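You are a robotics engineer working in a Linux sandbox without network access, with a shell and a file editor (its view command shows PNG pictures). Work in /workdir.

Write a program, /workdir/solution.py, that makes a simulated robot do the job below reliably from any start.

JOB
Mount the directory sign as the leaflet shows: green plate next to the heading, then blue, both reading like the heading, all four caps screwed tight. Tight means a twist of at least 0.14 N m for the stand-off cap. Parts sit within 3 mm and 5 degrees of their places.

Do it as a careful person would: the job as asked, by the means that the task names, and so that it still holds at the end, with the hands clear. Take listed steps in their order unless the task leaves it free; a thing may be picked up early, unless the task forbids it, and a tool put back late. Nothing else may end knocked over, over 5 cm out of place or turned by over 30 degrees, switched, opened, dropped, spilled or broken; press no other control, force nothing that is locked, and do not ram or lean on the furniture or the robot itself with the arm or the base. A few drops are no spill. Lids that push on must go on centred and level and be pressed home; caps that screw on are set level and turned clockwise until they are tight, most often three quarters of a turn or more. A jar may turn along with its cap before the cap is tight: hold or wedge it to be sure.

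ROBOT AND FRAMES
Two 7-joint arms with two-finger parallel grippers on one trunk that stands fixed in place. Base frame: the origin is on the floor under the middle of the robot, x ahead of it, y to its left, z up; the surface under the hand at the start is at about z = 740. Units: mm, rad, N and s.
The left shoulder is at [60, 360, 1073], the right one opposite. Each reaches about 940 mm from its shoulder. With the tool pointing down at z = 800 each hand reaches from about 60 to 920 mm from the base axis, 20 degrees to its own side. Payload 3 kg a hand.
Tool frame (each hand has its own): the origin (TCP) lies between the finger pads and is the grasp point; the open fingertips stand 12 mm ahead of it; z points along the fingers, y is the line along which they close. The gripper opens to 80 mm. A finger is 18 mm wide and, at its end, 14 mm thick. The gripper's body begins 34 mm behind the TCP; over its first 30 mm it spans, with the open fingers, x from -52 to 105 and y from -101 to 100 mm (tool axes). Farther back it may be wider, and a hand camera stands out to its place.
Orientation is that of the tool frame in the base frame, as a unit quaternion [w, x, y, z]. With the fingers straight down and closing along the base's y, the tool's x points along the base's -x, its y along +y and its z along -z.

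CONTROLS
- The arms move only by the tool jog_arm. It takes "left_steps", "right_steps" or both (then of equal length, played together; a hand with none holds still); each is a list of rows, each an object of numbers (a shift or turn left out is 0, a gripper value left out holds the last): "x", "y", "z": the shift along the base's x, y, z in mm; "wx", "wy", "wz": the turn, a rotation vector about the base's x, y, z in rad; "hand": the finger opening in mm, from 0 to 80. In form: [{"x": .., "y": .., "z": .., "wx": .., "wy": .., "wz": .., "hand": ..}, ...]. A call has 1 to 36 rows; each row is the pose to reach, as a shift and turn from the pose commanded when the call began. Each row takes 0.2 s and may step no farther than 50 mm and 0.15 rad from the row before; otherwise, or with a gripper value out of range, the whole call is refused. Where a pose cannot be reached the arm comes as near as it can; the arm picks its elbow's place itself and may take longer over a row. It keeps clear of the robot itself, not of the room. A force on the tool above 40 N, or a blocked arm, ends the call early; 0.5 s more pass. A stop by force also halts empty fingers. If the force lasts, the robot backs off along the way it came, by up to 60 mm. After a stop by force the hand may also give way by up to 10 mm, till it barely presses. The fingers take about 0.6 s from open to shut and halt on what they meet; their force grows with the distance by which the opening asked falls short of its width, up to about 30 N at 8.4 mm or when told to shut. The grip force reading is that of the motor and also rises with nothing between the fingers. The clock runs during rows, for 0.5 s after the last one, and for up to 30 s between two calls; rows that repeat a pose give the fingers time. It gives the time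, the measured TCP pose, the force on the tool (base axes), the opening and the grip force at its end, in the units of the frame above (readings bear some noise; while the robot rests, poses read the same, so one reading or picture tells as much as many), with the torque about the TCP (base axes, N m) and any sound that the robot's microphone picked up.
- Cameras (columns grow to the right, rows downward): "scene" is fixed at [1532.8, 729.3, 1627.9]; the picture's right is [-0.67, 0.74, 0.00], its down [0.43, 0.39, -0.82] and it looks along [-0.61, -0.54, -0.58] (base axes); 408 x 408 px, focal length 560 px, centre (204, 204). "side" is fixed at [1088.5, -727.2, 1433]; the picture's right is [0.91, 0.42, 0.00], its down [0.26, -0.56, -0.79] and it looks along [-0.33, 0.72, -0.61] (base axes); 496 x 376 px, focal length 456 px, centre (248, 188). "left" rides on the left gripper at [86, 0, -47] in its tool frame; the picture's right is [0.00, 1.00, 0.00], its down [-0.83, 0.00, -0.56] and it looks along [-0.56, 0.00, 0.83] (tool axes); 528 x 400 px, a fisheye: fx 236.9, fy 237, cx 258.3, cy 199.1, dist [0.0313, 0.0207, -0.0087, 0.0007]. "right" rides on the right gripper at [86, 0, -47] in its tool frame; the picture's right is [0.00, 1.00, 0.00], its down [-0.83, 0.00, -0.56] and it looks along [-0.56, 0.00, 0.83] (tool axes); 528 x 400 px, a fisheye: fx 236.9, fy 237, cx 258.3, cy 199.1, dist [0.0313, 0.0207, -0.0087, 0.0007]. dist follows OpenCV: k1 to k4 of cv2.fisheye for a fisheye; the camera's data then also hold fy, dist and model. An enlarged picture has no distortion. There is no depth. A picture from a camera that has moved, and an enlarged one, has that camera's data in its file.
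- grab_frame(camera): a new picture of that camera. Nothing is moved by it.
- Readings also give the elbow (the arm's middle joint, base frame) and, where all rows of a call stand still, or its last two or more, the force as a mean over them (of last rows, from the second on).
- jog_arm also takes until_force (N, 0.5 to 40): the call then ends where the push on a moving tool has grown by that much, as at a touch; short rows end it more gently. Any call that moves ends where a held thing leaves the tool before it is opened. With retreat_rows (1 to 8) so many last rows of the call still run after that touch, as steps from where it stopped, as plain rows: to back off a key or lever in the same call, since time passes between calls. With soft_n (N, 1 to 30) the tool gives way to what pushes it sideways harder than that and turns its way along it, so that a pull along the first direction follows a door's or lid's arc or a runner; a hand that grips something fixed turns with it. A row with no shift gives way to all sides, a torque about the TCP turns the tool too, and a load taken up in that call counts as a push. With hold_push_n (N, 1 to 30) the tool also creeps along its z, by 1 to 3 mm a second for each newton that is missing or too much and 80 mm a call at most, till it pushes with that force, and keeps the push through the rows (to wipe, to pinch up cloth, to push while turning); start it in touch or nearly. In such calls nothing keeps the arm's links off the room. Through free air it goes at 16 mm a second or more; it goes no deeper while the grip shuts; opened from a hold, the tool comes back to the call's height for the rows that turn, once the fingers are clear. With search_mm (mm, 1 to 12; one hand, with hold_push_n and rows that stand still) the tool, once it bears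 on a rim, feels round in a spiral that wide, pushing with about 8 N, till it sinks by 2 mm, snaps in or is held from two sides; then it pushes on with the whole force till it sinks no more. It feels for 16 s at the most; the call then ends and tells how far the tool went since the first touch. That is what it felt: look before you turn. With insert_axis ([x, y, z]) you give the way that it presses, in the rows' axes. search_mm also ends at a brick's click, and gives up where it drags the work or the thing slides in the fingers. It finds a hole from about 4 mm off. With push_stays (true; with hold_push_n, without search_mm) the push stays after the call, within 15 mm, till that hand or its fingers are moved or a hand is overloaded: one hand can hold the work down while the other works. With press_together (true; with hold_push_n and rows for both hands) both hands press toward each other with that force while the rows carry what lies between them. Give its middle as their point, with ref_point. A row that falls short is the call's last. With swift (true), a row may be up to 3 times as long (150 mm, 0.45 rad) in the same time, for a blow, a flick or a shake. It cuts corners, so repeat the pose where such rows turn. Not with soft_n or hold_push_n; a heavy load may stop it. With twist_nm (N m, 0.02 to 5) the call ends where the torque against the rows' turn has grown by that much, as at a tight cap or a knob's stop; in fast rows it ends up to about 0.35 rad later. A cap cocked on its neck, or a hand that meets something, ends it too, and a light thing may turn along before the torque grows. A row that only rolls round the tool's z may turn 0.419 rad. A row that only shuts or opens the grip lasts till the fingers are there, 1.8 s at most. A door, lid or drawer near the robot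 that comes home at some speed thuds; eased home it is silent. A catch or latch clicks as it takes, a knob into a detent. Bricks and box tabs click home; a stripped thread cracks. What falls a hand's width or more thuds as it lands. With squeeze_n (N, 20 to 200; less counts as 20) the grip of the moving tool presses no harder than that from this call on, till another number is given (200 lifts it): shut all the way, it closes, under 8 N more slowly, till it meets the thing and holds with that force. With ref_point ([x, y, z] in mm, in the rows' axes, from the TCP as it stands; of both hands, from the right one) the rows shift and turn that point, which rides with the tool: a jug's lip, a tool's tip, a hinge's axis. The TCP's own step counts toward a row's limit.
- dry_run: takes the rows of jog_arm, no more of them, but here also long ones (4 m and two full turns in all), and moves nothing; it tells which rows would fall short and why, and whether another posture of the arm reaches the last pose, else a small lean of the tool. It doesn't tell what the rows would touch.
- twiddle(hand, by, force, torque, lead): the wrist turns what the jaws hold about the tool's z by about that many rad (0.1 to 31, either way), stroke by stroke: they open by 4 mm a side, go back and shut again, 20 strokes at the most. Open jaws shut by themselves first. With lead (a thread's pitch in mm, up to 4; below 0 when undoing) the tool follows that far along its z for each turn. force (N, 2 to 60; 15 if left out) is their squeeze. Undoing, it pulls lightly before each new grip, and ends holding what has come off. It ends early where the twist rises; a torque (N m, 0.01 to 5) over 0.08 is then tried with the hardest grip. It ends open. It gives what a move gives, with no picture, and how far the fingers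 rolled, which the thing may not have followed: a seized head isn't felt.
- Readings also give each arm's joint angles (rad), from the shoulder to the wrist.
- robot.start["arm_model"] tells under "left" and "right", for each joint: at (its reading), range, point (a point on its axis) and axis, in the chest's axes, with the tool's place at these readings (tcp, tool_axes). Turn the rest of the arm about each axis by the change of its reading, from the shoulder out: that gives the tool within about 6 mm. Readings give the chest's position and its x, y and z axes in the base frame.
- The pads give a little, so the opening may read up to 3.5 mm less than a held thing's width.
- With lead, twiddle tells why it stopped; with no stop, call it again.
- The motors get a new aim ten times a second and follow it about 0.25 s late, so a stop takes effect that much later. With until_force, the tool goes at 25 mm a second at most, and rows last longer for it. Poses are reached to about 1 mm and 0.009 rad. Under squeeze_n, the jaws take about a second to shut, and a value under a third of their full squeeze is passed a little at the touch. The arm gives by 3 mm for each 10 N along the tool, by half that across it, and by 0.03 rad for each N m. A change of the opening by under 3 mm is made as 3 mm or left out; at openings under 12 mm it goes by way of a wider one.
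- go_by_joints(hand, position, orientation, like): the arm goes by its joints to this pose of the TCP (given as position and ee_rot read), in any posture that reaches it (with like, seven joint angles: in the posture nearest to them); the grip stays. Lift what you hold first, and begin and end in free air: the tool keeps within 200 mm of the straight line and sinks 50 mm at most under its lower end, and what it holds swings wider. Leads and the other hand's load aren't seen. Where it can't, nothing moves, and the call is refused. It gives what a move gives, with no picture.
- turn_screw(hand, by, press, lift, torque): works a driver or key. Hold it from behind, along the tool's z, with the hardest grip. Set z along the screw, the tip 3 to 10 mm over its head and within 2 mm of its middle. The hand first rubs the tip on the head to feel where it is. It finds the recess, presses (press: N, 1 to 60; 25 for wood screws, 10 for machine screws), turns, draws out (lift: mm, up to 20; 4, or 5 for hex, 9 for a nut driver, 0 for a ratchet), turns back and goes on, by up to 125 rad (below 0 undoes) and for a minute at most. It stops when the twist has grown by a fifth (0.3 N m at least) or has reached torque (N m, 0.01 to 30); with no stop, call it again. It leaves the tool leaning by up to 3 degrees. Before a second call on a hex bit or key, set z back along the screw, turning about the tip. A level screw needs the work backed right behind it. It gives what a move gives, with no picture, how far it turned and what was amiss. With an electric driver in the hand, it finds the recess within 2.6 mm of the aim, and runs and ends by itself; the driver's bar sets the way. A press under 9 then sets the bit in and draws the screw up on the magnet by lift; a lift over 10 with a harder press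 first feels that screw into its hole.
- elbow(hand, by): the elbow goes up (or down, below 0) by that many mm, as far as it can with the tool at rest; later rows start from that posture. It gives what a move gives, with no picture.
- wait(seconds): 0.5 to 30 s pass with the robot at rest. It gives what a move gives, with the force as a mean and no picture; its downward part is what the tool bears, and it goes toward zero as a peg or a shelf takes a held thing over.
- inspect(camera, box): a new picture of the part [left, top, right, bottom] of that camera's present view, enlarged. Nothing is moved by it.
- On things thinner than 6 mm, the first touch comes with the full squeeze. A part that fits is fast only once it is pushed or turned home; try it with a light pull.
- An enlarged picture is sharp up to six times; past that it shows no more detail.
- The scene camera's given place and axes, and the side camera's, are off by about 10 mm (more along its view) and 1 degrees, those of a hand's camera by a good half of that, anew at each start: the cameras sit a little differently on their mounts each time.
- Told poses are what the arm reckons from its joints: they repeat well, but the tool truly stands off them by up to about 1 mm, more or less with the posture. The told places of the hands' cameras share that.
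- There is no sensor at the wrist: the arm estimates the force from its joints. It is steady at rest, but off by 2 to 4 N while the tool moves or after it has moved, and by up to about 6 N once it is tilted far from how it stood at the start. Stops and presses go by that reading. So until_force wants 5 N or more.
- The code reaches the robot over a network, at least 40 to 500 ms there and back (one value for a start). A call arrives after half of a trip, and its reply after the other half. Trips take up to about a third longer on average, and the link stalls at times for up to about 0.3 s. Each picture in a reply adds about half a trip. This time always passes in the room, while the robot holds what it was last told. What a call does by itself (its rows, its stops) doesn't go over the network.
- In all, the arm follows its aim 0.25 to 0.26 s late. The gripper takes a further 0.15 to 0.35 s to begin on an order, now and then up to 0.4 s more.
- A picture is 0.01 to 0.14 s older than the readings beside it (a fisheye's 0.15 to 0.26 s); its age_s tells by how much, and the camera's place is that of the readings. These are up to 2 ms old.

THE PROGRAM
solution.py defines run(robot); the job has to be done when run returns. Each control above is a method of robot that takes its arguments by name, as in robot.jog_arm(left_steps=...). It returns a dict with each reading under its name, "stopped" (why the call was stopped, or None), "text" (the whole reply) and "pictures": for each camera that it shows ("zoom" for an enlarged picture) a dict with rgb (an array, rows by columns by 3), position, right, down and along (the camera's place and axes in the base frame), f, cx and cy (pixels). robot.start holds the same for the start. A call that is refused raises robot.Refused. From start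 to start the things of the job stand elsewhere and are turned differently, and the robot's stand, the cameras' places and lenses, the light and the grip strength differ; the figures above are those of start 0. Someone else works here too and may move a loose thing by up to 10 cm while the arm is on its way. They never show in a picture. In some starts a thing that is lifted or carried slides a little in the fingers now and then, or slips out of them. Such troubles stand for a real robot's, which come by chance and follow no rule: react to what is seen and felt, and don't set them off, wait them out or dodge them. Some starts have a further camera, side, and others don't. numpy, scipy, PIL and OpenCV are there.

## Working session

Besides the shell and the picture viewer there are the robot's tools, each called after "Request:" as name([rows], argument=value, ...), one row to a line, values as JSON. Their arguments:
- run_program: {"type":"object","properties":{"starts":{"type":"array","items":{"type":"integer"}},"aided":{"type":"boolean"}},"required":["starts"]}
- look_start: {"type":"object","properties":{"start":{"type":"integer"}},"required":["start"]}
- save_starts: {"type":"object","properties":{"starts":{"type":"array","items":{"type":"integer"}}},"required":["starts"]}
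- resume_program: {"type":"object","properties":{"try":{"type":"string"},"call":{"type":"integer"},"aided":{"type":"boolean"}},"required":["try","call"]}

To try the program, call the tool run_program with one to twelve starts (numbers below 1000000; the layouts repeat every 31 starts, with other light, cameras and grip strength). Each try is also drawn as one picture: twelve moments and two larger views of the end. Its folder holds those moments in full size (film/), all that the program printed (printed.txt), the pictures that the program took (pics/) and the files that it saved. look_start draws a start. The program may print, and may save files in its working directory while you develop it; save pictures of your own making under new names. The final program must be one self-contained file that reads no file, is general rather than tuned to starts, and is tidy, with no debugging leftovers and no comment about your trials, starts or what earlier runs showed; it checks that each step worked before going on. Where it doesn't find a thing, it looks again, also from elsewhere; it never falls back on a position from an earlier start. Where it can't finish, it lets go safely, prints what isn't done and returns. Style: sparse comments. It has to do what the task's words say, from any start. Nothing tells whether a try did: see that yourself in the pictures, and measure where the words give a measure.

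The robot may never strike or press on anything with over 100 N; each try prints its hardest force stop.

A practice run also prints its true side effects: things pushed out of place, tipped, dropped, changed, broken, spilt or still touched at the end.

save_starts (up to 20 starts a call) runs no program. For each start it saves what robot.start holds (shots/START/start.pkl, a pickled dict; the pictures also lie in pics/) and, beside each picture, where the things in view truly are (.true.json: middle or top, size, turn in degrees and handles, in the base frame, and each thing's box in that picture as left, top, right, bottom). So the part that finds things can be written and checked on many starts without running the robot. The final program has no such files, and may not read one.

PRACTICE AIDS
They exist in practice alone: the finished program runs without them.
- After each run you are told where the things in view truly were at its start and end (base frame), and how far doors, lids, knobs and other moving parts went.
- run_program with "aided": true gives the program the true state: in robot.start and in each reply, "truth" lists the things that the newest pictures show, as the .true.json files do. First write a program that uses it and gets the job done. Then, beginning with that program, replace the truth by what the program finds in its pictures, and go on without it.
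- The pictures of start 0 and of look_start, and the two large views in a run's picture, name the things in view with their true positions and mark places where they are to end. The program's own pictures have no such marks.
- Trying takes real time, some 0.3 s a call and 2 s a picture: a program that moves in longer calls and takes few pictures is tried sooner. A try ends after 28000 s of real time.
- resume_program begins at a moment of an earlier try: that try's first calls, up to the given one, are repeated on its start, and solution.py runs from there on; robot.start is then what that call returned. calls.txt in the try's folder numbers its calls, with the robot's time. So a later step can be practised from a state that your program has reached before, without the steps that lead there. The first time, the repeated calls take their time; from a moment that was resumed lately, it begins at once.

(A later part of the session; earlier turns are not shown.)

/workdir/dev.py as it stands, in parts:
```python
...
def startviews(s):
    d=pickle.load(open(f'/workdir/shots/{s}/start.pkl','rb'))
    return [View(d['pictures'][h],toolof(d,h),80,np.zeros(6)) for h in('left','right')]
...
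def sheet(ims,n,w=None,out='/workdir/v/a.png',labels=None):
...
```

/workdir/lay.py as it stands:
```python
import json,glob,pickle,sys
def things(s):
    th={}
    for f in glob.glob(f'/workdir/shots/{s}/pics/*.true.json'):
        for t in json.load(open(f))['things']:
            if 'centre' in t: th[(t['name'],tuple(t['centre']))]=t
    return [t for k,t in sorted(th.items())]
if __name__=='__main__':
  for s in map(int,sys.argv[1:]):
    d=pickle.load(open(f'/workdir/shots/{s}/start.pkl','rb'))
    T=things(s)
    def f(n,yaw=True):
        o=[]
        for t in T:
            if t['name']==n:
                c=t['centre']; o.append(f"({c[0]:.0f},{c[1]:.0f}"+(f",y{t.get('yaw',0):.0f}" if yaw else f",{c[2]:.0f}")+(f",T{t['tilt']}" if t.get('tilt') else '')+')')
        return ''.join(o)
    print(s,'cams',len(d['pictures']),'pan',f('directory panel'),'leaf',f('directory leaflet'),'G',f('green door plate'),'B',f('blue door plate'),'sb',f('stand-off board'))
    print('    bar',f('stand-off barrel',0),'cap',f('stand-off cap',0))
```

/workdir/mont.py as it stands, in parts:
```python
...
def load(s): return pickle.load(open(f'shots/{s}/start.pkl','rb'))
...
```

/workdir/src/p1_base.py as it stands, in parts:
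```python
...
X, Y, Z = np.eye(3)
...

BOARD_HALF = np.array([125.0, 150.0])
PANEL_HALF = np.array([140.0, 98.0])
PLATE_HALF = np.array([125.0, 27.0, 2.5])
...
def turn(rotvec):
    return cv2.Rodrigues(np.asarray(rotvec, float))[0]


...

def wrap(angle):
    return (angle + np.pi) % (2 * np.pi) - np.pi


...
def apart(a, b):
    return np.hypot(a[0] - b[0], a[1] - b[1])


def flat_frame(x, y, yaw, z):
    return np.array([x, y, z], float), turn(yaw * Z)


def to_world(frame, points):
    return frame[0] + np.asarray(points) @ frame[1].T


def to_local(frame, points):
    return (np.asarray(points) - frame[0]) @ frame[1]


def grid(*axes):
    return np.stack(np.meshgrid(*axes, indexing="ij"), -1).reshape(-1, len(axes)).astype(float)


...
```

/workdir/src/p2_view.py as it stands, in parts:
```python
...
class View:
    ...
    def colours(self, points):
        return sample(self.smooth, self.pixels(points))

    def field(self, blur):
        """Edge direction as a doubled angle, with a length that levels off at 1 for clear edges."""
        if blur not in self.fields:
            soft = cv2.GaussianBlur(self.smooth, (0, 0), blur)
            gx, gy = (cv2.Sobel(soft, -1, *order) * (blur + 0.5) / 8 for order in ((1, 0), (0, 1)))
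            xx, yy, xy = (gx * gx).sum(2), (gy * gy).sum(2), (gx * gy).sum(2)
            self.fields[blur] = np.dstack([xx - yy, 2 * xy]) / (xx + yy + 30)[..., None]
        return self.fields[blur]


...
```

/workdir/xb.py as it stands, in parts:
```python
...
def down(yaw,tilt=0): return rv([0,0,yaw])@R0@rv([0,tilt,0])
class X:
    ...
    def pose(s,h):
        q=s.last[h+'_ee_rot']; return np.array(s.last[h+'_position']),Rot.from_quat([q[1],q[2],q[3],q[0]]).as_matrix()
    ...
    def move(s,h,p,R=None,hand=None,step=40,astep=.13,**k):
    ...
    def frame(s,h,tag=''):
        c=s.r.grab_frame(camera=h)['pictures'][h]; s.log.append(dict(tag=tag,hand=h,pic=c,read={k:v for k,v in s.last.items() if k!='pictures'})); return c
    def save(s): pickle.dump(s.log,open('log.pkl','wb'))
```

View /workdir/start0/pics/000_scene.png

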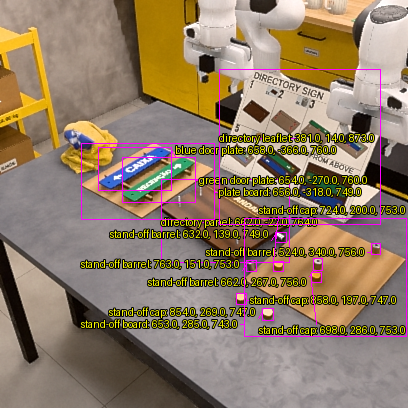

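View /workdir/start0/pics/000_left.png

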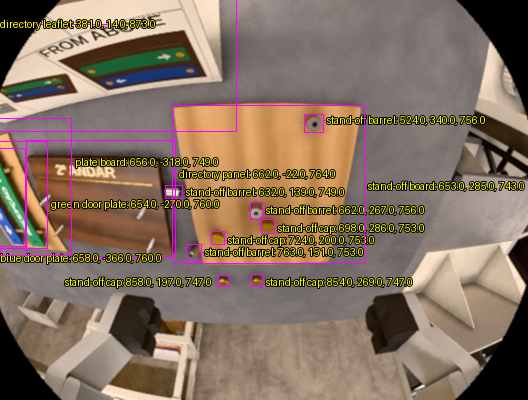

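```bash
cd /workdir && python3 lay.py $(seq 0 30); cat shots/0/pics/*left.true.json | head -c 1500; ls runs; ls runs/005_start0; cat b1.py t1.py
```

```text
0 cams 4 pan (662,-22,y85) leaf (381,14,y91) G (654,-270,y-178) B (658,-366,y-178) sb (653,285,y91)
    bar (524,340,756)(632,139,749,T90)(662,267,756)(763,151,753,T21) cap (698,286,753)(724,200,753)(854,269,747)(858,197,747)
1 cams 4 pan (632,-9,y-92) leaf  G (650,227,y0) B (650,323,y0) sb (650,-335,y-90)
    bar (625,-263,756)(681,-376,756)(774,-275,756)(810,-324,753,T22) cap (355,-242,747)(412,-226,747)(605,-335,753)(619,-213,753)
2 cams 4 pan (673,-14,y95) leaf (382,-34,y88) G (651,-281,y-180) B (652,-377,y-180) sb (650,285,y90)
    bar (533,334,756)(566,283,756)(642,227,756)(713,251,756) cap (669,314,753)(691,177,753)(873,268,747)(917,169,747)
3 cams 4 pan (619,92,y-4) leaf (910,70,y-90) G (650,327,y0) B (650,423,y0) sb (650,-235,y-90)
    bar (592,-240,756)(656,-238,756)(663,-123,756)(707,-192,756) cap (442,-177,747)(569,-125,753)(596,-178,753)(615,-121,753)
4 cams 4 pan (725,29,y85) leaf (440,30,y90) G (715,-217,y180) B (714,-313,y180) sb (700,335,y90)
    bar (557,354,756)(600,414,756)(659,329,756)(752,267,756) cap (729,212,753)(729,382,753)(849,268,753)(856,321,751,T25)
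5 cams 4 pan (675,-11,y18) leaf (381,-21,y89) G (654,-275,y-178) B (657,-371,y-178) sb (650,285,y90)
    bar (526,348,756)(533,243,756)(562,180,756)(643,291,756) cap (666,182,753)(695,285,753)(797,201,753)(863,172,747)
6 cams 4 pan (724,61,y10) leaf (388,99,y90) G (654,-173,y180) B (653,-269,y180) sb (658,384,y89)
    bar (523,312,756)(566,439,756)(588,273,756)(628,421,756) cap (688,468,753)(706,291,753)(748,333,753)(802,310,753)
7 cams 4 pan (634,84,y81) leaf (382,182,y89) G (650,-177,y-180) B (650,-273,y-180) sb (653,395,y90)
    bar (513,384,756)(521,437,756)(592,312,756)(713,382,756) cap (669,440,753)(699,325,753)(780,329,753)(811,374,751,T23)
8 cams 4 pan (551,67,y-92) leaf  G (643,312,y0) B (643,408,y0) sb (650,-235,y-90)
    bar (684,-289,756)(747,-112,756)(792,-203,756)(796,-296,756) cap (412,-172,747)(567,-123,753)(605,-235,753)(605,-165,753)
9 cams 4 pan (739,-46,y163) leaf (432,-11,y89) G (716,-278,y178) B (712,-374,y178) sb (700,285,y90)
    bar (590,245,756)(616,167,756)(653,345,756)(846,149,753,T21) cap (716,375,753)(722,241,753)(785,184,753)(832,278,753)
10 cams 4 pan (755,-71,y-15) leaf (390,-70,y90) G (650,-327,y180) B (650,-423,y180) sb (650,235,y90)
    bar (427,212,750)(571,140,756)(597,269,756)(615,197,756) cap (697,140,753)(713,203,753)(778,214,753)(867,172,747)
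11 cams 4 pan (552,116,y172) leaf  G (650,327,y0) B (650,423,y0) sb (650,-235,y-90)
    bar (613,-292,756)(671,-329,756)(777,-191,756)(792,-249,756) cap (342,-129,747)(533,-135,753)(581,-170,753)(625,-210,753)
12 cams 4 pan (747,-105,y-9) leaf (390,-70,y90) G (650,-327,y-180) B (650,-423,y-180) sb (650,235,y90)
    bar (511,234,756)(574,333,756)(615,282,756)(697,194,756) cap (671,304,753)(713,139,753)(795,173,753)(871,207,747)
13 cams 4 pan (778,-110,y93) leaf (482,-113,y88) G (754,-370,y-179) B (756,-466,y-179) sb (754,185,y91)
    bar (646,84,756)(648,271,756)(758,77,756)(758,244,756) cap (780,202,753)(800,116,753)(855,161,753)(901,91,753)
14 cams 4 pan (592,76,y19) leaf (910,70,y-90) G (650,327,y0) B (650,423,y0) sb (650,-235,y-90)
    bar (580,-154,756)(663,-212,756)(696,-133,756)(810,-255,753,T22) cap (490,-233,750,T19)(493,-189,751,T23)(594,-209,753)(629,-102,750,T21)
15 cams 4 pan (679,-94,y90) leaf (390,-70,y90) G (650,-327,y180) B (650,-423,y180) sb (650,235,y90)
    bar (477,271,749,T90)(518,128,756)(575,165,756)(654,312,756) cap (690,208,753)(695,102,750,T21)(809,200,750,T20)(856,133,747)
16 cams 4 pan (597,44,y171) leaf  G (699,263,y0) B (698,359,y0) sb (700,-285,y-90)
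    bar (640,-288,756)(675,-339,756)(690,-379,756)(830,-367,756) cap (481,-162,747)(553,-201,753)(644,-162,753)(681,-258,753)
17 cams 4 pan (676,-128,y-81) leaf (440,-120,y90) G (713,-380,y-179) B (715,-476,y-179) sb (703,173,y89)
    bar (564,110,756)(568,228,756)(601,68,756)(637,253,756) cap (759,143,753)(763,63,753)(820,172,753)(825,93,753)
18 cams 4 pan (652,70,y105) leaf  G (650,327,y0) B (650,423,y0) sb (650,-235,y-90)
    bar (642,-273,756)(752,-276,756)(766,-200,756)(787,-137,756) cap (515,-231,753)(558,-192,753)(605,-235,753)(622,-128,753)
19 cams 4 pan (596,106,y-174) leaf (910,70,y-90) G (650,327,y0) B (650,423,y0) sb (642,-278,y-89)
    bar (540,-99,750)(701,-248,756)(722,-367,756)(743,-207,756) cap (340,-130,747)(509,-174,753)(596,-209,753)(611,-264,753)
20 cams 4 pan (679,21,y85) leaf (390,30,y90) G (666,-227,y-179) B (668,-323,y-179) sb (650,335,y90)
    bar (503,285,756)(538,323,756)(551,383,756)(646,200,753,T23) cap (665,353,753)(711,293,753)(753,231,753)(913,236,747)
21 cams 4 pan (595,44,y4) leaf (965,30,y-90) G (700,277,y0) B (700,373,y0) sb (700,-285,y-90)
    bar (547,-136,749,T90)(752,-150,753,T22)(821,-278,756)(862,-285,752,T19) cap (448,-216,747)(555,-221,753)(678,-270,753)(683,-155,751,T29)
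22 cams 4 pan (799,78,y-86) leaf (479,101,y90) G (761,-172,y179) B (759,-268,y179) sb 
    bar (663,425,756)(676,462,756)(687,264,756)(770,421,756) cap (787,253,751,T22)(795,385,753)(855,385,753)(907,367,751,T22)
23 cams 4 pan (680,-29,y0) leaf (379,-14,y90) G (663,-268,y177) B (658,-364,y177) sb (650,285,y90)
    bar (517,183,756)(550,162,756)(578,371,756)(671,357,756) cap (695,285,753)(698,227,753)(774,282,753)(799,235,753)
24 cams 4 pan (799,-70,y23) leaf (440,-70,y90) G (700,-327,y180) B (700,-423,y180) sb (700,235,y90)
    bar (599,170,756)(603,265,756)(658,120,756)(740,299,756) cap (718,240,753)(758,135,753)(786,184,753)(882,193,747)
25 cams 4 pan (707,-4,y-169) leaf (430,25,y91) G (700,-227,y180) B (700,-323,y180) sb (700,335,y90)
    bar (539,351,753,T20)(599,224,756)(659,191,749,T90)(733,393,756) cap (760,290,753)(761,230,753)(839,214,753)(903,215,747)
26 cams 4 pan (736,-106,y159) leaf (385,-135,y88) G (650,-377,y180) B (650,-473,y180) sb (650,185,y90)
    bar (502,141,756)(626,223,756)(627,158,756)(673,238,756) cap (678,177,753)(695,115,753)(785,115,753)(858,99,747)
27 cams 4 pan (732,-26,y0) leaf (390,-70,y90) G (655,-324,y-179) B (657,-420,y-179) sb (650,235,y90)
    bar (504,278,756)(526,163,756)(621,182,756)(684,290,756) cap (685,219,753)(776,103,751,T23)(856,216,747)(889,139,747)
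28 cams 4 pan (681,61,y-157) leaf (386,128,y90) G (650,-177,y-180) B (650,-273,y-180) sb (650,385,y90)
    bar (480,379,749,T90)(505,424,756)(628,265,756)(737,236,749,T90) cap (679,421,753)(714,346,753)(755,385,753)(807,270,751,T24)
29 cams 4 pan (671,-24,y97) leaf (390,-20,y90) G (650,-277,y-180) B (650,-373,y-180) sb (650,285,y90)
    bar (532,366,756)(592,215,756)(599,168,756)(669,343,756) cap (680,277,753)(705,166,753)(746,181,753)(756,258,753)
30 cams 4 pan (568,84,y85) leaf  G (650,327,y0) B (650,423,y0) sb (650,-235,y-90)
    bar (654,-296,756)(735,-228,756)(772,-116,756)(825,-298,749,T90) cap (371,-123,747)(470,-111,747)(589,-194,753)(605,-235,753)
{"time_s": 0.0, "things": [{"name": "directory panel", "centre": [662.0, -22.0, 764.0], "size": [280.0, 196.0, 49.0], "yaw": 85.0, "tilt": 0, "foot_top_z": [740.0, 789.0], "box": [26, 140, 175, 256]}, {"name": "stand-off barrel", "centre": [524.0, 340.0, 756.0], "size": [19.0, 18.0, 20.0], "yaw": 65.0, "tilt": 0, "foot_top_z": [746.0, 766.0], "box": [304, 114, 323, 132]}, {"name": "stand-off barrel", "centre": [632.0, 139.0, 749.0], "size": [19.0, 18.0, 20.0], "yaw": -5.0, "tilt": 90, "foot_top_z": [736.0, 762.0], "box": [165, 185, 182, 198]}, {"name": "stand-off barrel", "centre": [662.0, 267.0, 756.0], "size": [19.0, 18.0, 20.0], "yaw": -81.0, "tilt": 0, "foot_top_z": [746.0, 766.0], "box": [250, 202, 262, 219]}, {"name": "stand-off barrel", "centre": [763.0, 151.0, 753.0], "size": [19.0, 18.0, 20.0], "yaw": -177.0, "tilt": 21, "foot_top_z": [740.0, 765.0], "box": [186, 244, 201, 260]}, {"name": "green door plate", "centre": [654.0, -270.0, 760.0], "size": [250.0, 54.0, 5.0], "yaw": -178.0, "tilt": 0, "foot_top_z": [758.0, 763.0], "box": [-18, 141, 47, 248]}, {"name": "blue door plate", "centre": [658.0, -366.0, 760.0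], "size": [250.0, 54.0, 5.0], "yaw": -178.0, "tilt": 0, "foot_top_z": [758.0, 763.0], "box": [-24, 148, 25, 246]}, {"name": "stand-off cap", "centre": [858.0, 197.0, 747.0], "size": [22.0, 22.0, 14.0], "yaw": 45.0, "tilt": 0, "foot_top_z": [740.0, 754.0], "box": [218, 275, 229, 286]}, {"name": "stand-off cap", "centre": [854.0, 269.0, 747.0], "size": [22.0, 22003_start0
004_start0
005_start0
006_start0
006_start24
007_start0
008_start0
009_start0
010_start3
calls.txt
film
film.png
log.pkl
pics
printed.txt
solution.py
from vis0 import *
import pickle
from PIL import Image
L=pickle.load(open('runs/004_start0/log.pkl','rb'))
V=[View(l['pic']) for l in L if l['pic']['rgb'].shape[0]==528]
def model(x,v):
    v.set(x[:8]); cx,cy,a,su,v1,v2,zt,zp,lv,lh,lw,r,rt,ch=x[8:]
    u=np.array([np.cos(a),np.sin(a),0]); w=np.array([-u[1],u[0],0]); C=np.array([cx,cy,zp]); o=[]
    for s in(-1,1):
        o.append(seg(C+(lv+s*lw/2)*w-lh*u,C+(lv+s*lw/2)*w+lh*u,30))
        o.append(seg(C+(lv-.4)*w+s*lh*u,C+(lv+.4)*w+s*lh*u,3))
        for vv in(v1,v2):
            B=C+s*su*u+vv*w; T=B+Z*(zt-zp); d=v.p-B; d[2]=0; D=np.linalg.norm(d); e1=d/D; e2=np.cross(Z,e1); ph=np.arccos(min(r/D,1))
            for k in(-1,1):
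                e=r*(np.cos(ph)*e1+k*np.sin(ph)*e2); o.append(seg(B+e,T-ch*Z+e,12))
            o.append(arc(B,e1,e2,r,-1.2,1.2,8)); o.append(arc(T,e1,e2,rt,0,6.283,16))
    return cat(o)
x0=np.r_[np.zeros(8),662,-22,np.radians(84.5),108,18,-58,789,755,58,126,2.4,3,2,1]
sig=np.r_[5,5,5,.01,.01,.01,0,0,3,3,.02,0,0,0,0,0,0,0,0,0,0,0]
x,sd,m=fit(V[:-2],model,x0,sig,[14,12,10,8,6,5,4,3]); print(x,m)
sig=np.r_[5,5,5,.01,.01,.01,0,.5,3,3,.02,1,1,1,1,1,0,1,1,.5,.5,0]
x,sd,m=fit(V,model,x,sig,[8,6,5,4,3,3,2,2,2]); print(x,'\n',sd,m)
ims=[draw(v,model(x,v)[0]) for v in V]
Image.fromarray(np.vstack([np.hstack(ims[3:6]),np.hstack(ims[-3:])])).save('v/a.png')
sig=np.r_[np.zeros(8),2,2,np.zeros(12)]
for v in V:
    y,sd,m=fit([v],model,x,sig,[4,3,2,2]); print((y-x)[8:10],m)
from dev import *
import collections
st=collections.defaultdict(list)
for s in range(40):
    T=things(s)
    for v in startviews(s):
        def col(P):
            P=np.array(P); ok=v.sees(P)&(apart(P.T,v.eye)<330)
            return np.median(v.colours(P[ok]),0) if ok.sum()>.6*len(P) else None
        G=grid(np.arange(300,950,10),np.arange(-500,500,10),[740]); G=G[v.sees(G)]; c=v.colours(G)+2; ch=np.log(c[:,[0,2]]/c[:,1:2]); m=np.zeros(2)
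        for _ in range(8): k=np.linalg.norm(ch-m,axis=1)<.15; m=np.median(ch[k],0)
        tab=np.median(c[k],0); st['table'].append(np.r_[m,0,tab.mean(),k.mean()])
        for t in T:
            n=t['name']
            if n in('directory panel','stand-off board','green door plate','blue door plate','directory leaflet'):
                f=flat_frame(*t['centre'][:2],np.radians(t['yaw']),757 if n!='stand-off board' else 746); h=np.array(t['size'])/2*.8
                P=to_world(f,grid(np.linspace(-h[0],h[0],12),np.linspace(-h[1],h[1],8),[0]))
                if n=='directory leaflet': P=to_world(f,grid(np.linspace(-190,190,20),[-93],[-9]))
                c=col(P)
                if c is not None:
                    c=(c+2)/tab; st[n].append(np.r_[np.log(c[[0,2]]/c[1]),(c[1]-c[2])/(c[0]-c[2]+1e-6),c.mean(),c.min()])
for k,a in st.items():
    a=np.array(a); print(k,len(a),'min',a.min(0),'med',np.median(a,0),'max',a.max(0))
```

```bash
cd /workdir && cat e1.py && cat > t2.py <<'E'
from dev import *
d=pickle.load(open('shots/0/start.pkl','rb'))
for h in('left','right'):
    print(h,[(j['at'],j['range']) for j in d['arm_model'][h]['joints']] if 'joints' in d['arm_model'][h] else d['arm_model'][h])
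print([k for k in d])
ims=[]
for s in (0,1,3,13,16,24):
    T=things(s); t=[t for t in T if t['name']=='plate board'][0]; print(t)
    f=flat_frame(*t['centre'][:2],np.radians(t['yaw']),758)
    v=min(startviews(s),key=lambda v:apart(v.eye,f[0]))
    P=to_world(f,grid(np.arange(-180,180),np.arange(-180,180),[0])).reshape(360,360,3)
    im=v.colours(P).astype('uint8').copy()
    for k in range(-150,151,50): im[180+k,:8]=255; im[:8,180+k]=255
    ims.append(im)
sheet(ims,3)
E
python3 t2.py
```

```text
def run(robot):
    x=X(robot); h='right'
    x.move('left',[500,450,1100])
    C=np.array([662,-22,756.])
    for i,(p,yaw,tilt) in enumerate([([700,-40,1000],0,0),([700,-40,1000],0,.3),([700,-60,940],.8,0),([700,-60,940],1.6,0),([660,-60,940],2.6,0),([700,-60,940],.8,0),([700,-60,940],-.8,0)]):
        x.move(h,p,down(yaw,tilt)); x.show(h,'go'); print(x.last['right_joint angles'],x.last['right_elbow'])
        x.move(h,p,down(yaw,tilt)); x.show(h,'again')
        x.frame(h,f'f{i}')
        x.zoom(h,C,130,f'p{i}')
        a=np.radians(85); u=np.array([np.cos(a),np.sin(a),0]); v=np.array([-np.sin(a),np.cos(a),0])
        if i in(2,4,6):
          for su in(-1,1): x.zoom(h,C+su*110*u-35*v+[0,0,15],55,f's{i}')
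    x.move(h,[700,-100,900],down(0))
    S=C-110*u-67*v
    for dz in (100,50):
        x.move(h,S+[0,0,dz],down(0),hand=30); x.show(h,'near')
        x.zoom(h,S+[0,0,20],44,'near')
    x.frame(h,'near')
    for d in (0.3,0.3,0.3,-0.3,-0.3,-0.3,1,-1,2,-2):
        x.jog(h,[{'x':d,'y':d}]); x.show(h,f'd{d}')
    x.save()
left {'at': [0.09756, -0.16965, 0.09198, 2.40471, 0.02007, 0.90583, 0.17558], 'range': [[-2.86234, 2.86234], [-1.72788, 1.72788], [-2.86234, 2.86234], [0.10472, 3.03687], [-2.86234, 2.86234], [-0.57596, 3.12414], [-3.64774, 2.07694]], 'point': [[60.0, 360.0, 0.0], [60.0, 360.0, 0.0], [6.9, 365.2, 311.5], [86.7, 349.8, 325.3], [434.1, 286.3, 153.4], [434.1, 286.3, 153.4], [520.8, 270.9, 46.4]], 'axis': [[0.0, 0.0, -1.0], [0.0974, 0.9952, 0.0], [0.1681, -0.0164, -0.9856], [0.1871, 0.9822, 0.0155], [-0.7749, 0.1379, 0.6169], [0.1749, 0.9846, -0.0003], [-0.0002, 0.0004, 1.0]], 'slides': [False, False, False, False, False, False, False], 'tcp': [520.8, 270.8, -53.6], 'tool_axes': [[-1.0, 0.0003, -0.0002], [0.0003, 1.0, -0.0004], [0.0002, -0.0004, -1.0]]}
right {'at': [0.28746, -0.0199, 0.13893, 2.14326, 0.00297, 1.0191, 0.42603], 'range': [[-2.86234, 2.86234], [-1.72788, 1.72788], [-2.86234, 2.86234], [0.10472, 3.03687], [-2.86234, 2.86234], [-0.57596, 3.12414], [-3.64774, 2.07694]], 'point': [[60.0, -360.0, 0.0], [60.0, -360.0, 0.0], [54.0, -361.8, 315.9], [129.1, -327.7, 317.6], [466.2, -175.0, 186.1], [466.2, -175.0, 186.1], [546.3, -138.8, 79.0]], 'axis': [[0.0, 0.0, 1.0], [-0.2834, 0.959, 0.0], [-0.019, -0.0056, 0.9998], [-0.4134, 0.9105, -0.0027], [0.7755, 0.3505, -0.5251], [-0.412, 0.9112, -0.0002], [-0.001, -0.0007, -1.0]], 'slides': [False, False, False, False, False, False, False], 'tcp': [546.2, -138.9, -21.0], 'tool_axes': [[-1.0, 0.0014, 0.001], [0.0014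, 1.0, -0.0007], [-0.001, -0.0007, -1.0]]}
['stopped', 'text', 't', 'left_position', 'left_ee_rot', 'left_ft_force', 'left_torque', 'left_opening', 'left_grip_force', 'left_joint angles', 'left_elbow', 'right_position', 'right_ee_rot', 'right_ft_force', 'right_torque', 'right_opening', 'right_grip_force', 'right_joint angles', 'right_elbow', 'chest position', 'chest axes', 'pictures', 'arm_model']
{'name': 'plate board', 'centre': [656.0, -318.0, 749.0], 'size': [250.0, 300.0, 18.0], 'yaw': 92.0, 'tilt': 0, 'foot_top_z': [740.0, 758.0], 'box': [-24, 118, 71, 255]}
{'name': 'plate board', 'centre': [650.0, 275.0, 749.0], 'size': [250.0, 300.0, 18.0], 'yaw': -90.0, 'tilt': 0, 'foot_top_z': [740.0, 758.0], 'box': [301, 136, 459, 277]}
{'name': 'plate board', 'centre': [650.0, 375.0, 749.0], 'size': [250.0, 300.0, 18.0], 'yaw': -90.0, 'tilt': 0, 'foot_top_z': [740.0, 758.0], 'box': [303, 65, 493, 255]}
{'name': 'plate board', 'centre': [755.0, -418.0, 749.0], 'size': [250.0, 300.0, 18.0], 'yaw': 91.0, 'tilt': 0, 'foot_top_z': [740.0, 758.0], 'box': [-14, 187, 85, 277]}
{'name': 'plate board', 'centre': [699.0, 311.0, 749.0], 'size': [250.0, 300.0, 18.0], 'yaw': -90.0, 'tilt': 0, 'foot_top_z': [740.0, 758.0], 'box': [285, 105, 436, 248]}
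{'name': 'plate board', 'centre': [700.0, -375.0, 749.0], 'size': [250.0, 300.0, 18.0], 'yaw': 90.0, 'tilt': 0, 'foot_top_z': [740.0, 758.0], 'box': [-24, 180, 88, 285]}
```

View /workdir/v/a.png

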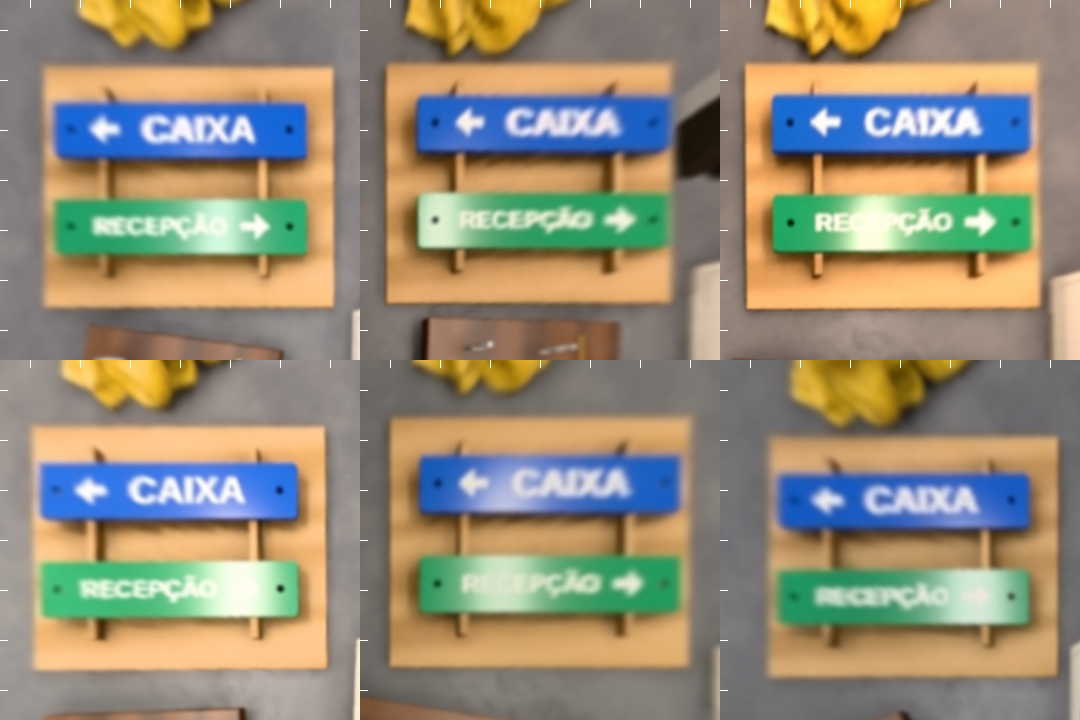

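```bash
cd /workdir && python3 - <<'E'
s=open('src/p1_base.py').read()
s=s.replace("BOARD_HALF = np.array([125.0, 150.0])\n","BOARD_HALF = np.array([150.0, 125.0])\nRAIL_SPAN, RAIL_HALF = 80.0, np.array([5.0, 92.0])\n")
s=s.replace('''def wrap(angle):''','''def swing(a, b):
    """The shortest turn that takes the direction a to b."""
    normal = np.cross(a, b)
    sine = np.linalg.norm(normal)
    return normal / sine * np.arctan2(sine, a @ b) if sine > 1e-9 else np.pi * X * (a @ b < 0)


def wrap(angle):''')
s=s.replace('''def grid(*axes):''','''def compose(frame, inner):
    return to_world(frame, inner[0]), frame[1] @ inner[1]


def relative(frame, outer):
    return to_local(frame, outer[0]), frame[1].T @ outer[1]


def shifted(frame, by):
    return frame[0] + by, frame[1]


def nudged(frame, x):
    """The frame after a shift x[:3] and a turn x[3:6], both along its own axes."""
    return compose(frame, (x[:3], turn(x[3:6])))


def grid(*axes):''')
open('src/p1_base.py','w').write(s)
s=open('src/p2_view.py').read()
s=s.replace('''            soft = cv2.GaussianBlur(self.smooth, (0, 0), blur)
            gx, gy = (cv2.Sobel(soft, -1, *order) * (blur + 0.5) / 8 for order in ((1, 0), (0, 1)))
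            xx, yy, xy = (gx * gx).sum(2), (gy * gy).sum(2), (gx * gy).sum(2)
            self.fields[blur] = np.dstack([xx - yy, 2 * xy]) / (xx + yy + 30)[..., None]
        return self.fields[blur]
''','''            self.fields[blur] = edge_field(self.smooth, blur)
        return self.fields[blur]


def edge_field(image, blur):
    """Edge direction as a doubled angle, with a length that levels off at 1 for clear edges."""
    soft = cv2.GaussianBlur(image, (0, 0), blur)
    gx, gy = (cv2.Sobel(soft, -1, *order) * (blur + 0.5) / 8 for order in ((1, 0), (0, 1)))
    xx, yy, xy = (gx * gx).sum(2), (gy * gy).sum(2), (gx * gy).sum(2)
    return np.dstack([xx - yy, 2 * xy]) / (xx + yy + 30)[..., None]
''').replace('''        """Edge direction as a doubled angle, with a length that levels off at 1 for clear edges."""
        if blur''','''        if blur''')
open('src/p2_view.py','w').write(s)
E
cat > e6.py <<'E'
def run(robot):
    x=X(robot)
    for h,s in(('left',1),('right',-1)):
        p=x.pose(h)[0]; x.move(h,[p[0],p[1],1075]); x.move(h,[420,450*s,1090],down(0))
    for h,s in(('left',1),('right',-1)):
        for px in(480,720):
            x.move(h,[px,200*s,1075],down(0)); x.frame(h,'survey')
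        x.move(h,[420,450*s,1090])
    x.save()
E
cat xb.py e6.py > solution.py
```

```text
(no output)
```

Request:
run_program(starts=[44,45,46,52,53,55,59,61], aided=true)

```text
start 44: the program ran to its end; ended at 25 s after 14 calls; force stops 0; side effects: none; picture: runs/011_start44/film.png
truly, at the start (base frame, mm): directory panel middle [778.0, -110.0, 764.0], turned 93.0 degrees; stand-off barrel middle [646.0, 84.0, 756.0], turned 162.0 degrees; stand-off barrel middle [758.0, 244.0, 756.0], turned -162.0 degrees; stand-off barrel middle [648.0, 271.0, 756.0], turned -93.0 degrees; stand-off barrel middle [758.0, 77.0, 756.0], turned -153.0 degrees; green door plate middle [754.0, -370.0, 760.0], turned -179.0 degrees; blue door plate middle [756.0, -466.0, 760.0], turned -179.0 degrees; stand-off cap middle [901.0, 91.0, 753.0], turned 14.0 degrees; stand-off cap middle [855.0, 161.0, 753.0], turned -152.0 degrees; stand-off cap middle [800.0, 116.0, 753.0], turned 91.0 degrees; stand-off cap middle [780.0, 202.0, 753.0], turned -120.0 degrees; directory leaflet middle [482.0, -113.0, 873.0], turned 88.0 degrees; stand-off board middle [754.0, 185.0, 743.0], turned 91.0 degrees; plate board middle [755.0, -418.0, 749.0], turned 91.0 degrees
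truly, at the end (base frame, mm): directory panel middle [778.0, -110.0, 764.0], turned 93.0 degrees; stand-off barrel middle [646.0, 84.0, 756.0], turned 162.0 degrees; stand-off barrel middle [758.0, 244.0, 756.0], turned -162.0 degrees; stand-off barrel middle [648.0, 271.0, 756.0], turned -93.0 degrees; stand-off barrel middle [758.0, 77.0, 756.0], turned -153.0 degrees; green door plate middle [754.0, -370.0, 760.0], turned -179.0 degrees; blue door plate middle [756.0, -466.0, 760.0], turned -179.0 degrees; stand-off cap middle [901.0, 91.0, 753.0], turned 14.0 degrees; stand-off cap middle [855.0, 161.0, 753.0], turned -152.0 degrees; stand-off cap middle [800.0, 116.0, 753.0], turned 91.0 degrees; stand-off cap middle [780.0, 202.0, 753.0], turned -120.0 degrees; directory leaflet middle [482.0, -113.0, 873.0], turned 88.0 degrees

start 45: the program ran to its end; ended at 22 s after 14 calls; force stops 0; side effects: none; picture: runs/011_start45/film.png
truly, at the start (base frame, mm): directory panel middle [592.0, 76.0, 764.0], turned 19.0 degrees; stand-off barrel middle [580.0, -154.0, 756.0], turned 125.0 degrees; stand-off barrel middle [696.0, -133.0, 756.0], turned -59.0 degrees; stand-off barrel middle [663.0, -212.0, 756.0], turned 2.0 degrees; stand-off barrel middle [810.0, -255.0, 753.0], turned 26.0 degrees; green door plate middle [650.0, 327.0, 760.0], turned 0.0 degrees; blue door plate middle [650.0, 423.0, 760.0], turned 0.0 degrees; stand-off cap middle [493.0, -189.0, 751.0], turned -44.0 degrees; stand-off cap middle [490.0, -233.0, 750.0], turned -4.0 degrees; stand-off cap middle [629.0, -102.0, 750.0], turned 156.0 degrees; stand-off cap middle [594.0, -209.0, 753.0], turned -173.0 degrees; plate board middle [650.0,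 375.0, 749.0], turned -90.0 degrees; directory leaflet middle [910.0, 70.0, 873.0], turned -90.0 degrees; stand-off board middle [650.0, -235.0, 743.0], turned -90.0 degrees
truly, at the end (base frame, mm): directory panel middle [592.0, 76.0, 764.0], turned 19.0 degrees; stand-off barrel middle [580.0, -154.0, 756.0], turned 125.0 degrees; stand-off barrel middle [696.0, -133.0, 756.0], turned -59.0 degrees; stand-off barrel middle [663.0, -212.0, 756.0], turned 2.0 degrees; stand-off barrel middle [810.0, -255.0, 753.0], turned 26.0 degrees; green door plate middle [650.0, 327.0, 760.0], turned 0.0 degrees; blue door plate middle [650.0, 423.0, 760.0], turned 0.0 degrees; stand-off cap middle [493.0, -189.0, 751.0], turned -44.0 degrees; stand-off cap middle [490.0, -233.0, 750.0], turned -4.0 degrees; stand-off cap middle [629.0, -102.0, 750.0], turned 156.0 degrees; stand-off cap middle [594.0, -209.0, 753.0], turned -173.0 degrees; printed yellow t-shirt middle [621.0, 613.0, 772.0], its own corners (two of the hem, then the upper outer ends) [[625.0, 534.0, 741.0], [617.0, 606.0, 741.0], [719.0, 662.0, 741.0], [544.0, 558.0, 741.0]], the middle of its top edge [643.0, 697.0, 745.0], 20% lying open; plate board middle [650.0, 375.0, 749.0], turned -90.0 degrees

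start 46: the program ran to its end; ended at 28 s after 14 calls; force stops 0; side effects: none; picture: runs/011_start46/film.png
truly, at the start (base frame, mm): directory panel middle [679.0, -94.0, 764.0], turned 90.0 degrees; stand-off barrel middle [575.0, 165.0, 756.0], turned -10.0 degrees; stand-off barrel middle [654.0, 312.0, 756.0], turned 122.0 degrees; stand-off barrel middle [518.0, 128.0, 756.0], turned -35.0 degrees; stand-off barrel middle [477.0, 271.0, 749.0], turned -92.0 degrees; green door plate middle [650.0, -327.0, 760.0], turned 180.0 degrees; blue door plate middle [650.0, -423.0, 760.0], turned 180.0 degrees; stand-off cap middle [856.0, 133.0, 747.0], turned 15.0 degrees; stand-off cap middle [809.0, 200.0, 750.0], turned -28.0 degrees; stand-off cap middle [695.0, 102.0, 750.0], turned 141.0 degrees; stand-off cap middle [690.0, 208.0, 753.0], turned 0.0 degrees; directory leaflet middle [390.0, -70.0, 873.0], turned 90.0 degrees; stand-off board middle [650.0, 235.0, 743.0], turned 90.0 degrees; plate board middle [650.0, -375.0, 749.0], turned 90.0 degrees
truly, at the end (base frame, mm): directory panel middle [679.0, -94.0, 764.0], turned 90.0 degrees; stand-off barrel middle [575.0, 165.0, 756.0], turned -10.0 degrees; stand-off barrel middle [654.0, 312.0, 756.0], turned 122.0 degrees; stand-off barrel middle [518.0, 128.0, 756.0], turned -35.0 degrees; stand-off barrel middle [477.0, 271.0, 749.0], turned -92.0 degrees; green door plate middle [650.0, -327.0, 760.0], turned 180.0 degrees; blue door plate middle [650.0, -423.0, 760.0], turned 180.0 degrees; stand-off cap middle [856.0, 133.0, 747.0], turned 15.0 degrees; stand-off cap middle [809.0, 200.0, 750.0], turned -28.0 degrees; stand-off cap middle [695.0, 102.0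, 750.0], turned 141.0 degrees; stand-off cap middle [690.0, 208.0, 753.0], turned 0.0 degrees; plate board middle [650.0, -375.0, 749.0], turned 90.0 degrees; printed yellow t-shirt middle [679.0, -613.0, 772.0], its own corners (two of the hem, then the upper outer ends) [[674.0, -534.0, 741.0], [683.0, -606.0, 741.0], [581.0, -663.0, 741.0], [756.0, -559.0, 741.0]], the middle of its top edge [657.0, -697.0, 745.0], 20% lying open

start 52: the program ran to its end; ended at 28 s after 14 calls; force stops 0; side effects: none; picture: runs/011_start52/film.png
truly, at the start (base frame, mm): directory panel middle [595.0, 44.0, 764.0], turned 4.0 degrees; stand-off barrel middle [547.0, -136.0, 749.0], turned 10.0 degrees; stand-off barrel middle [821.0, -278.0, 756.0], turned 10.0 degrees; stand-off barrel middle [862.0, -285.0, 752.0], turned 11.0 degrees; stand-off barrel middle [752.0, -150.0, 753.0], turned -63.0 degrees; green door plate middle [700.0, 277.0, 760.0], turned 0.0 degrees; blue door plate middle [700.0, 373.0, 760.0], turned 0.0 degrees; stand-off cap middle [555.0, -221.0, 753.0], turned -14.0 degrees; stand-off cap middle [448.0, -216.0, 747.0], turned -125.0 degrees; stand-off cap middle [683.0, -155.0, 751.0], turned -34.0 degrees; stand-off cap middle [678.0, -270.0, 753.0], turned 127.0 degrees; stand-off board middle [700.0, -285.0, 743.0], turned -90.0 degrees; plate board middle [700.0, 325.0, 749.0], turned -90.0 degrees; directory leaflet middle [965.0, 30.0, 873.0], turned -90.0 degrees
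truly, at the end (base frame, mm): directory panel middle [595.0, 44.0, 764.0], turned 4.0 degrees; stand-off barrel middle [547.0, -136.0, 749.0], turned 10.0 degrees; stand-off barrel middle [821.0, -278.0, 756.0], turned 10.0 degrees; stand-off barrel middle [862.0, -285.0, 752.0], turned 11.0 degrees; stand-off barrel middle [752.0, -150.0, 753.0], turned -63.0 degrees; green door plate middle [700.0, 277.0, 760.0], turned 0.0 degrees; blue door plate middle [700.0, 373.0, 760.0], turned 0.0 degrees; stand-off cap middle [555.0, -221.0, 753.0], turned -14.0 degrees; stand-off cap middle [448.0, -216.0, 747.0], turned -125.0 degrees; stand-off cap middle [683.0, -155.0, 751.0], turned -34.0 degrees; stand-off cap middle [678.0, -270.0, 753.0], turned 127.0 degrees; printed yellow t-shirt middle [671.0, 563.0, 772.0], its own corners (two of the hem, then the upper outer ends) [[675.0, 484.0, 741.0], [667.0, 556.0, 741.0], [769.0, 612.0, 741.0], [594.0, 508.0, 741.0]], the middle of its top edge [693.0, 647.0, 745.0], 20% lying open

start 53: the program ran to its end; ended at 24 s after 14 calls; force stops 0; side effects: none; picture: runs/011_start53/film.png
truly, at the start (base frame, mm): directory panel middle [799.0, 78.0, 764.0], turned -86.0 degrees; stand-off barrel middle [676.0, 462.0, 756.0], turned 113.0 degrees; stand-off barrel middle [770.0, 421.0, 756.0], turned -148.0 degrees; stand-off barrel middle [687.0, 264.0, 756.0], turned -159.0 degrees; stand-off barrel middle [663.0, 425.0, 756.0], turned 71.0 degrees; green door plate middle [761.0, -172.0, 760.0], turned 179.0 degrees; blue door plate middle [759.0, -268.0, 760.0], turned 179.0 degrees; stand-off cap middle [907.0, 367.0, 751.0], turned 154.0 degrees; stand-off cap middle [855.0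, 385.0, 753.0], turned 90.0 degrees; stand-off cap middle [787.0, 253.0, 751.0], turned 118.0 degrees; stand-off cap middle [795.0, 385.0, 753.0], turned 90.0 degrees; directory leaflet middle [479.0, 101.0, 873.0], turned 90.0 degrees; plate board middle [760.0, -220.0, 749.0], turned 89.0 degrees
truly, at the end (base frame, mm): directory panel middle [799.0, 78.0, 764.0], turned -86.0 degrees; stand-off barrel middle [676.0, 462.0, 756.0], turned 113.0 degrees; stand-off barrel middle [770.0, 421.0, 756.0], turned -148.0 degrees; stand-off barrel middle [687.0, 264.0, 756.0], turned -159.0 degrees; stand-off barrel middle [663.0, 425.0, 756.0], turned 71.0 degrees; green door plate middle [761.0, -172.0, 760.0], turned 179.0 degrees; blue door plate middle [759.0, -268.0, 760.0], turned 179.0 degrees; stand-off cap middle [907.0, 367.0, 751.0], turned 154.0 degrees; stand-off cap middle [855.0, 385.0, 753.0], turned 90.0 degrees; stand-off cap middle [787.0, 253.0, 751.0], turned 118.0 degrees; stand-off cap middle [795.0, 385.0, 753.0], turned 90.0 degrees; directory leaflet middle [479.0, 101.0, 873.0], turned 90.0 degrees

start 55: the program ran to its end; ended at 26 s after 14 calls; force stops 0; side effects: none; picture: runs/011_start55/film.png
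truly, at the start (base frame, mm): directory panel middle [799.0, -70.0, 764.0], turned 23.0 degrees; stand-off barrel middle [603.0, 265.0, 756.0], turned -53.0 degrees; stand-off barrel middle [599.0, 170.0, 756.0], turned 25.0 degrees; stand-off barrel middle [658.0, 120.0, 756.0], turned 177.0 degrees; stand-off barrel middle [740.0, 299.0, 756.0], turned 120.0 degrees; green door plate middle [700.0, -327.0, 760.0], turned 180.0 degrees; blue door plate middle [700.0, -423.0, 760.0], turned 180.0 degrees; stand-off cap middle [882.0, 193.0, 747.0], turned -96.0 degrees; stand-off cap middle [786.0, 184.0, 753.0], turned -8.0 degrees; stand-off cap middle [758.0, 135.0, 753.0], turned 35.0 degrees; stand-off cap middle [718.0, 240.0, 753.0], turned -109.0 degrees; stand-off board middle [700.0, 235.0, 743.0], turned 90.0 degrees; directory leaflet middle [440.0, -70.0, 873.0], turned 90.0 degrees; plate board middle [700.0, -375.0, 749.0], turned 90.0 degrees
truly, at the end (base frame, mm): directory panel middle [799.0, -70.0, 764.0], turned 23.0 degrees; stand-off barrel middle [603.0, 265.0, 756.0], turned -53.0 degrees; stand-off barrel middle [599.0, 170.0, 756.0], turned 25.0 degrees; stand-off barrel middle [658.0, 120.0, 756.0], turned 177.0 degrees; stand-off barrel middle [740.0, 299.0, 756.0], turned 120.0 degrees; green door plate middle [700.0, -327.0, 760.0], turned 180.0 degrees; blue door plate middle [700.0, -423.0, 760.0], turned 180.0 degrees; stand-off cap middle [882.0, 193.0, 747.0], turned -96.0 degrees; stand-off cap middle [786.0, 184.0, 753.0], turned -8.0 degrees; stand-off cap middle [758.0, 135.0, 753.0], turned 35.0 degrees; stand-off cap middle [718.0, 240.0, 753.0], turned -109.0 degrees

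start 59: the program ran to its end; ended at 22 s after 14 calls; force stops 0; side effects: none; picture: runs/011_start59/film.png
truly, at the start (base frame, mm): directory panel middle [681.0, 61.0, 764.0], turned -157.0 degrees; stand-off barrel middle [628.0, 265.0, 756.0], turned -28.0 degrees; stand-off barrel middle [737.0, 236.0, 749.0], turned -174.0 degrees; stand-off barrel middle [505.0, 424.0, 756.0], turned 51.0 degrees; stand-off barrel middle [480.0, 379.0, 749.0], turned 85.0 degrees; green door plate middle [650.0, -177.0, 760.0], turned 180.0 degrees; blue door plate middle [650.0, -273.0, 760.0], turned 180.0 degrees; stand-off cap middle [807.0, 270.0, 751.0], turned -121.0 degrees; stand-off cap middle [755.0, 385.0, 753.0], turned 90.0 degrees; stand-off cap middle [714.0, 346.0, 753.0], turned 166.0 degrees; stand-off cap middle [679.0, 421.0, 753.0], turned -50.0 degrees; directory leaflet middle [386.0, 128.0, 873.0], turned 90.0 degrees; stand-off board middle [650.0, 385.0, 743.0], turned 90.0 degrees; plate board middle [650.0, -225.0, 749.0], turned 90.0 degrees
truly, at the end (base frame, mm): directory panel middle [681.0, 61.0, 764.0], turned -157.0 degrees; stand-off barrel middle [628.0, 265.0, 756.0], turned -28.0 degrees; stand-off barrel middle [737.0, 236.0, 749.0], turned -174.0 degrees; stand-off barrel middle [505.0, 424.0, 756.0], turned 51.0 degrees; stand-off barrel middle [480.0, 379.0, 749.0], turned 85.0 degrees; green door plate middle [650.0, -177.0, 760.0], turned 180.0 degrees; blue door plate middle [650.0, -273.0, 760.0], turned 180.0 degrees; stand-off cap middle [807.0, 270.0, 751.0], turned -121.0 degrees; stand-off cap middle [755.0, 385.0, 753.0], turned 90.0 degrees; stand-off cap middle [714.0, 346.0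, 753.0], turned 166.0 degrees; stand-off cap middle [679.0, 421.0, 753.0], turned -50.0 degrees; printed yellow t-shirt middle [679.0, -463.0, 772.0], its own corners (two of the hem, then the upper outer ends) [[674.0, -384.0, 741.0], [683.0, -456.0, 741.0], [581.0, -513.0, 741.0], [756.0, -409.0, 741.0]], the middle of its top edge [657.0, -547.0, 745.0], 20% lying open; directory leaflet middle [386.0, 128.0, 873.0], turned 90.0 degrees; stand-off board middle [650.0, 385.0, 743.0], turned 90.0 degrees

start 61: the program ran to its end; ended at 30 s after 14 calls; force stops 0; side effects: none; picture: runs/011_start61/film.png
truly, at the start (base frame, mm): directory panel middle [568.0, 84.0, 764.0], turned 85.0 degrees; stand-off barrel middle [654.0, -296.0, 756.0], turned -2.0 degrees; stand-off barrel middle [772.0, -116.0, 756.0], turned -10.0 degrees; stand-off barrel middle [735.0, -228.0, 756.0], turned -134.0 degrees; stand-off barrel middle [825.0, -298.0, 749.0], turned 97.0 degrees; green door plate middle [650.0, 327.0, 760.0], turned 0.0 degrees; blue door plate middle [650.0, 423.0, 760.0], turned 0.0 degrees; stand-off cap middle [470.0, -111.0, 747.0], turned 158.0 degrees; stand-off cap middle [371.0, -123.0, 747.0], turned -161.0 degrees; stand-off cap middle [589.0, -194.0, 753.0], turned 28.0 degrees; stand-off cap middle [605.0, -235.0, 753.0], turned -90.0 degrees; stand-off board middle [650.0, -235.0, 743.0], turned -90.0 degrees; plate board middle [650.0, 375.0, 749.0], turned -90.0 degrees
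truly, at the end (base frame, mm): directory panel middle [568.0, 84.0, 764.0], turned 85.0 degrees; stand-off barrel middle [654.0, -296.0, 756.0], turned -2.0 degrees; stand-off barrel middle [772.0, -116.0, 756.0], turned -10.0 degrees; stand-off barrel middle [735.0, -228.0, 756.0], turned -134.0 degrees; stand-off barrel middle [825.0, -298.0, 749.0], turned 97.0 degrees; green door plate middle [650.0, 327.0, 760.0], turned 0.0 degrees; blue door plate middle [650.0, 423.0, 760.0], turned 0.0 degrees; stand-off cap middle [470.0, -111.0, 747.0], turned 158.0 degrees; stand-off cap middle [371.0, -123.0, 747.0], turned -161.0 degrees; stand-off cap middle [589.0, -194.0, 753.0], turned 28.0 degrees; stand-off cap middle [605.0, -235.0, 753.0], turned -90.0 degrees; printed yellow t-shirt middle [621.0, 613.0, 772.0], its own corners (two of the hem, then the upper outer ends) [[625.0, 534.0, 741.0], [617.0, 606.0, 741.0], [719.0, 662.0, 741.0], [544.0, 558.0, 741.0]], the middle of its top edge [643.0, 697.0, 745.0], 20% lying open; plate board middle [650.0, 375.0, 749.0], turned -90.0 degrees
```

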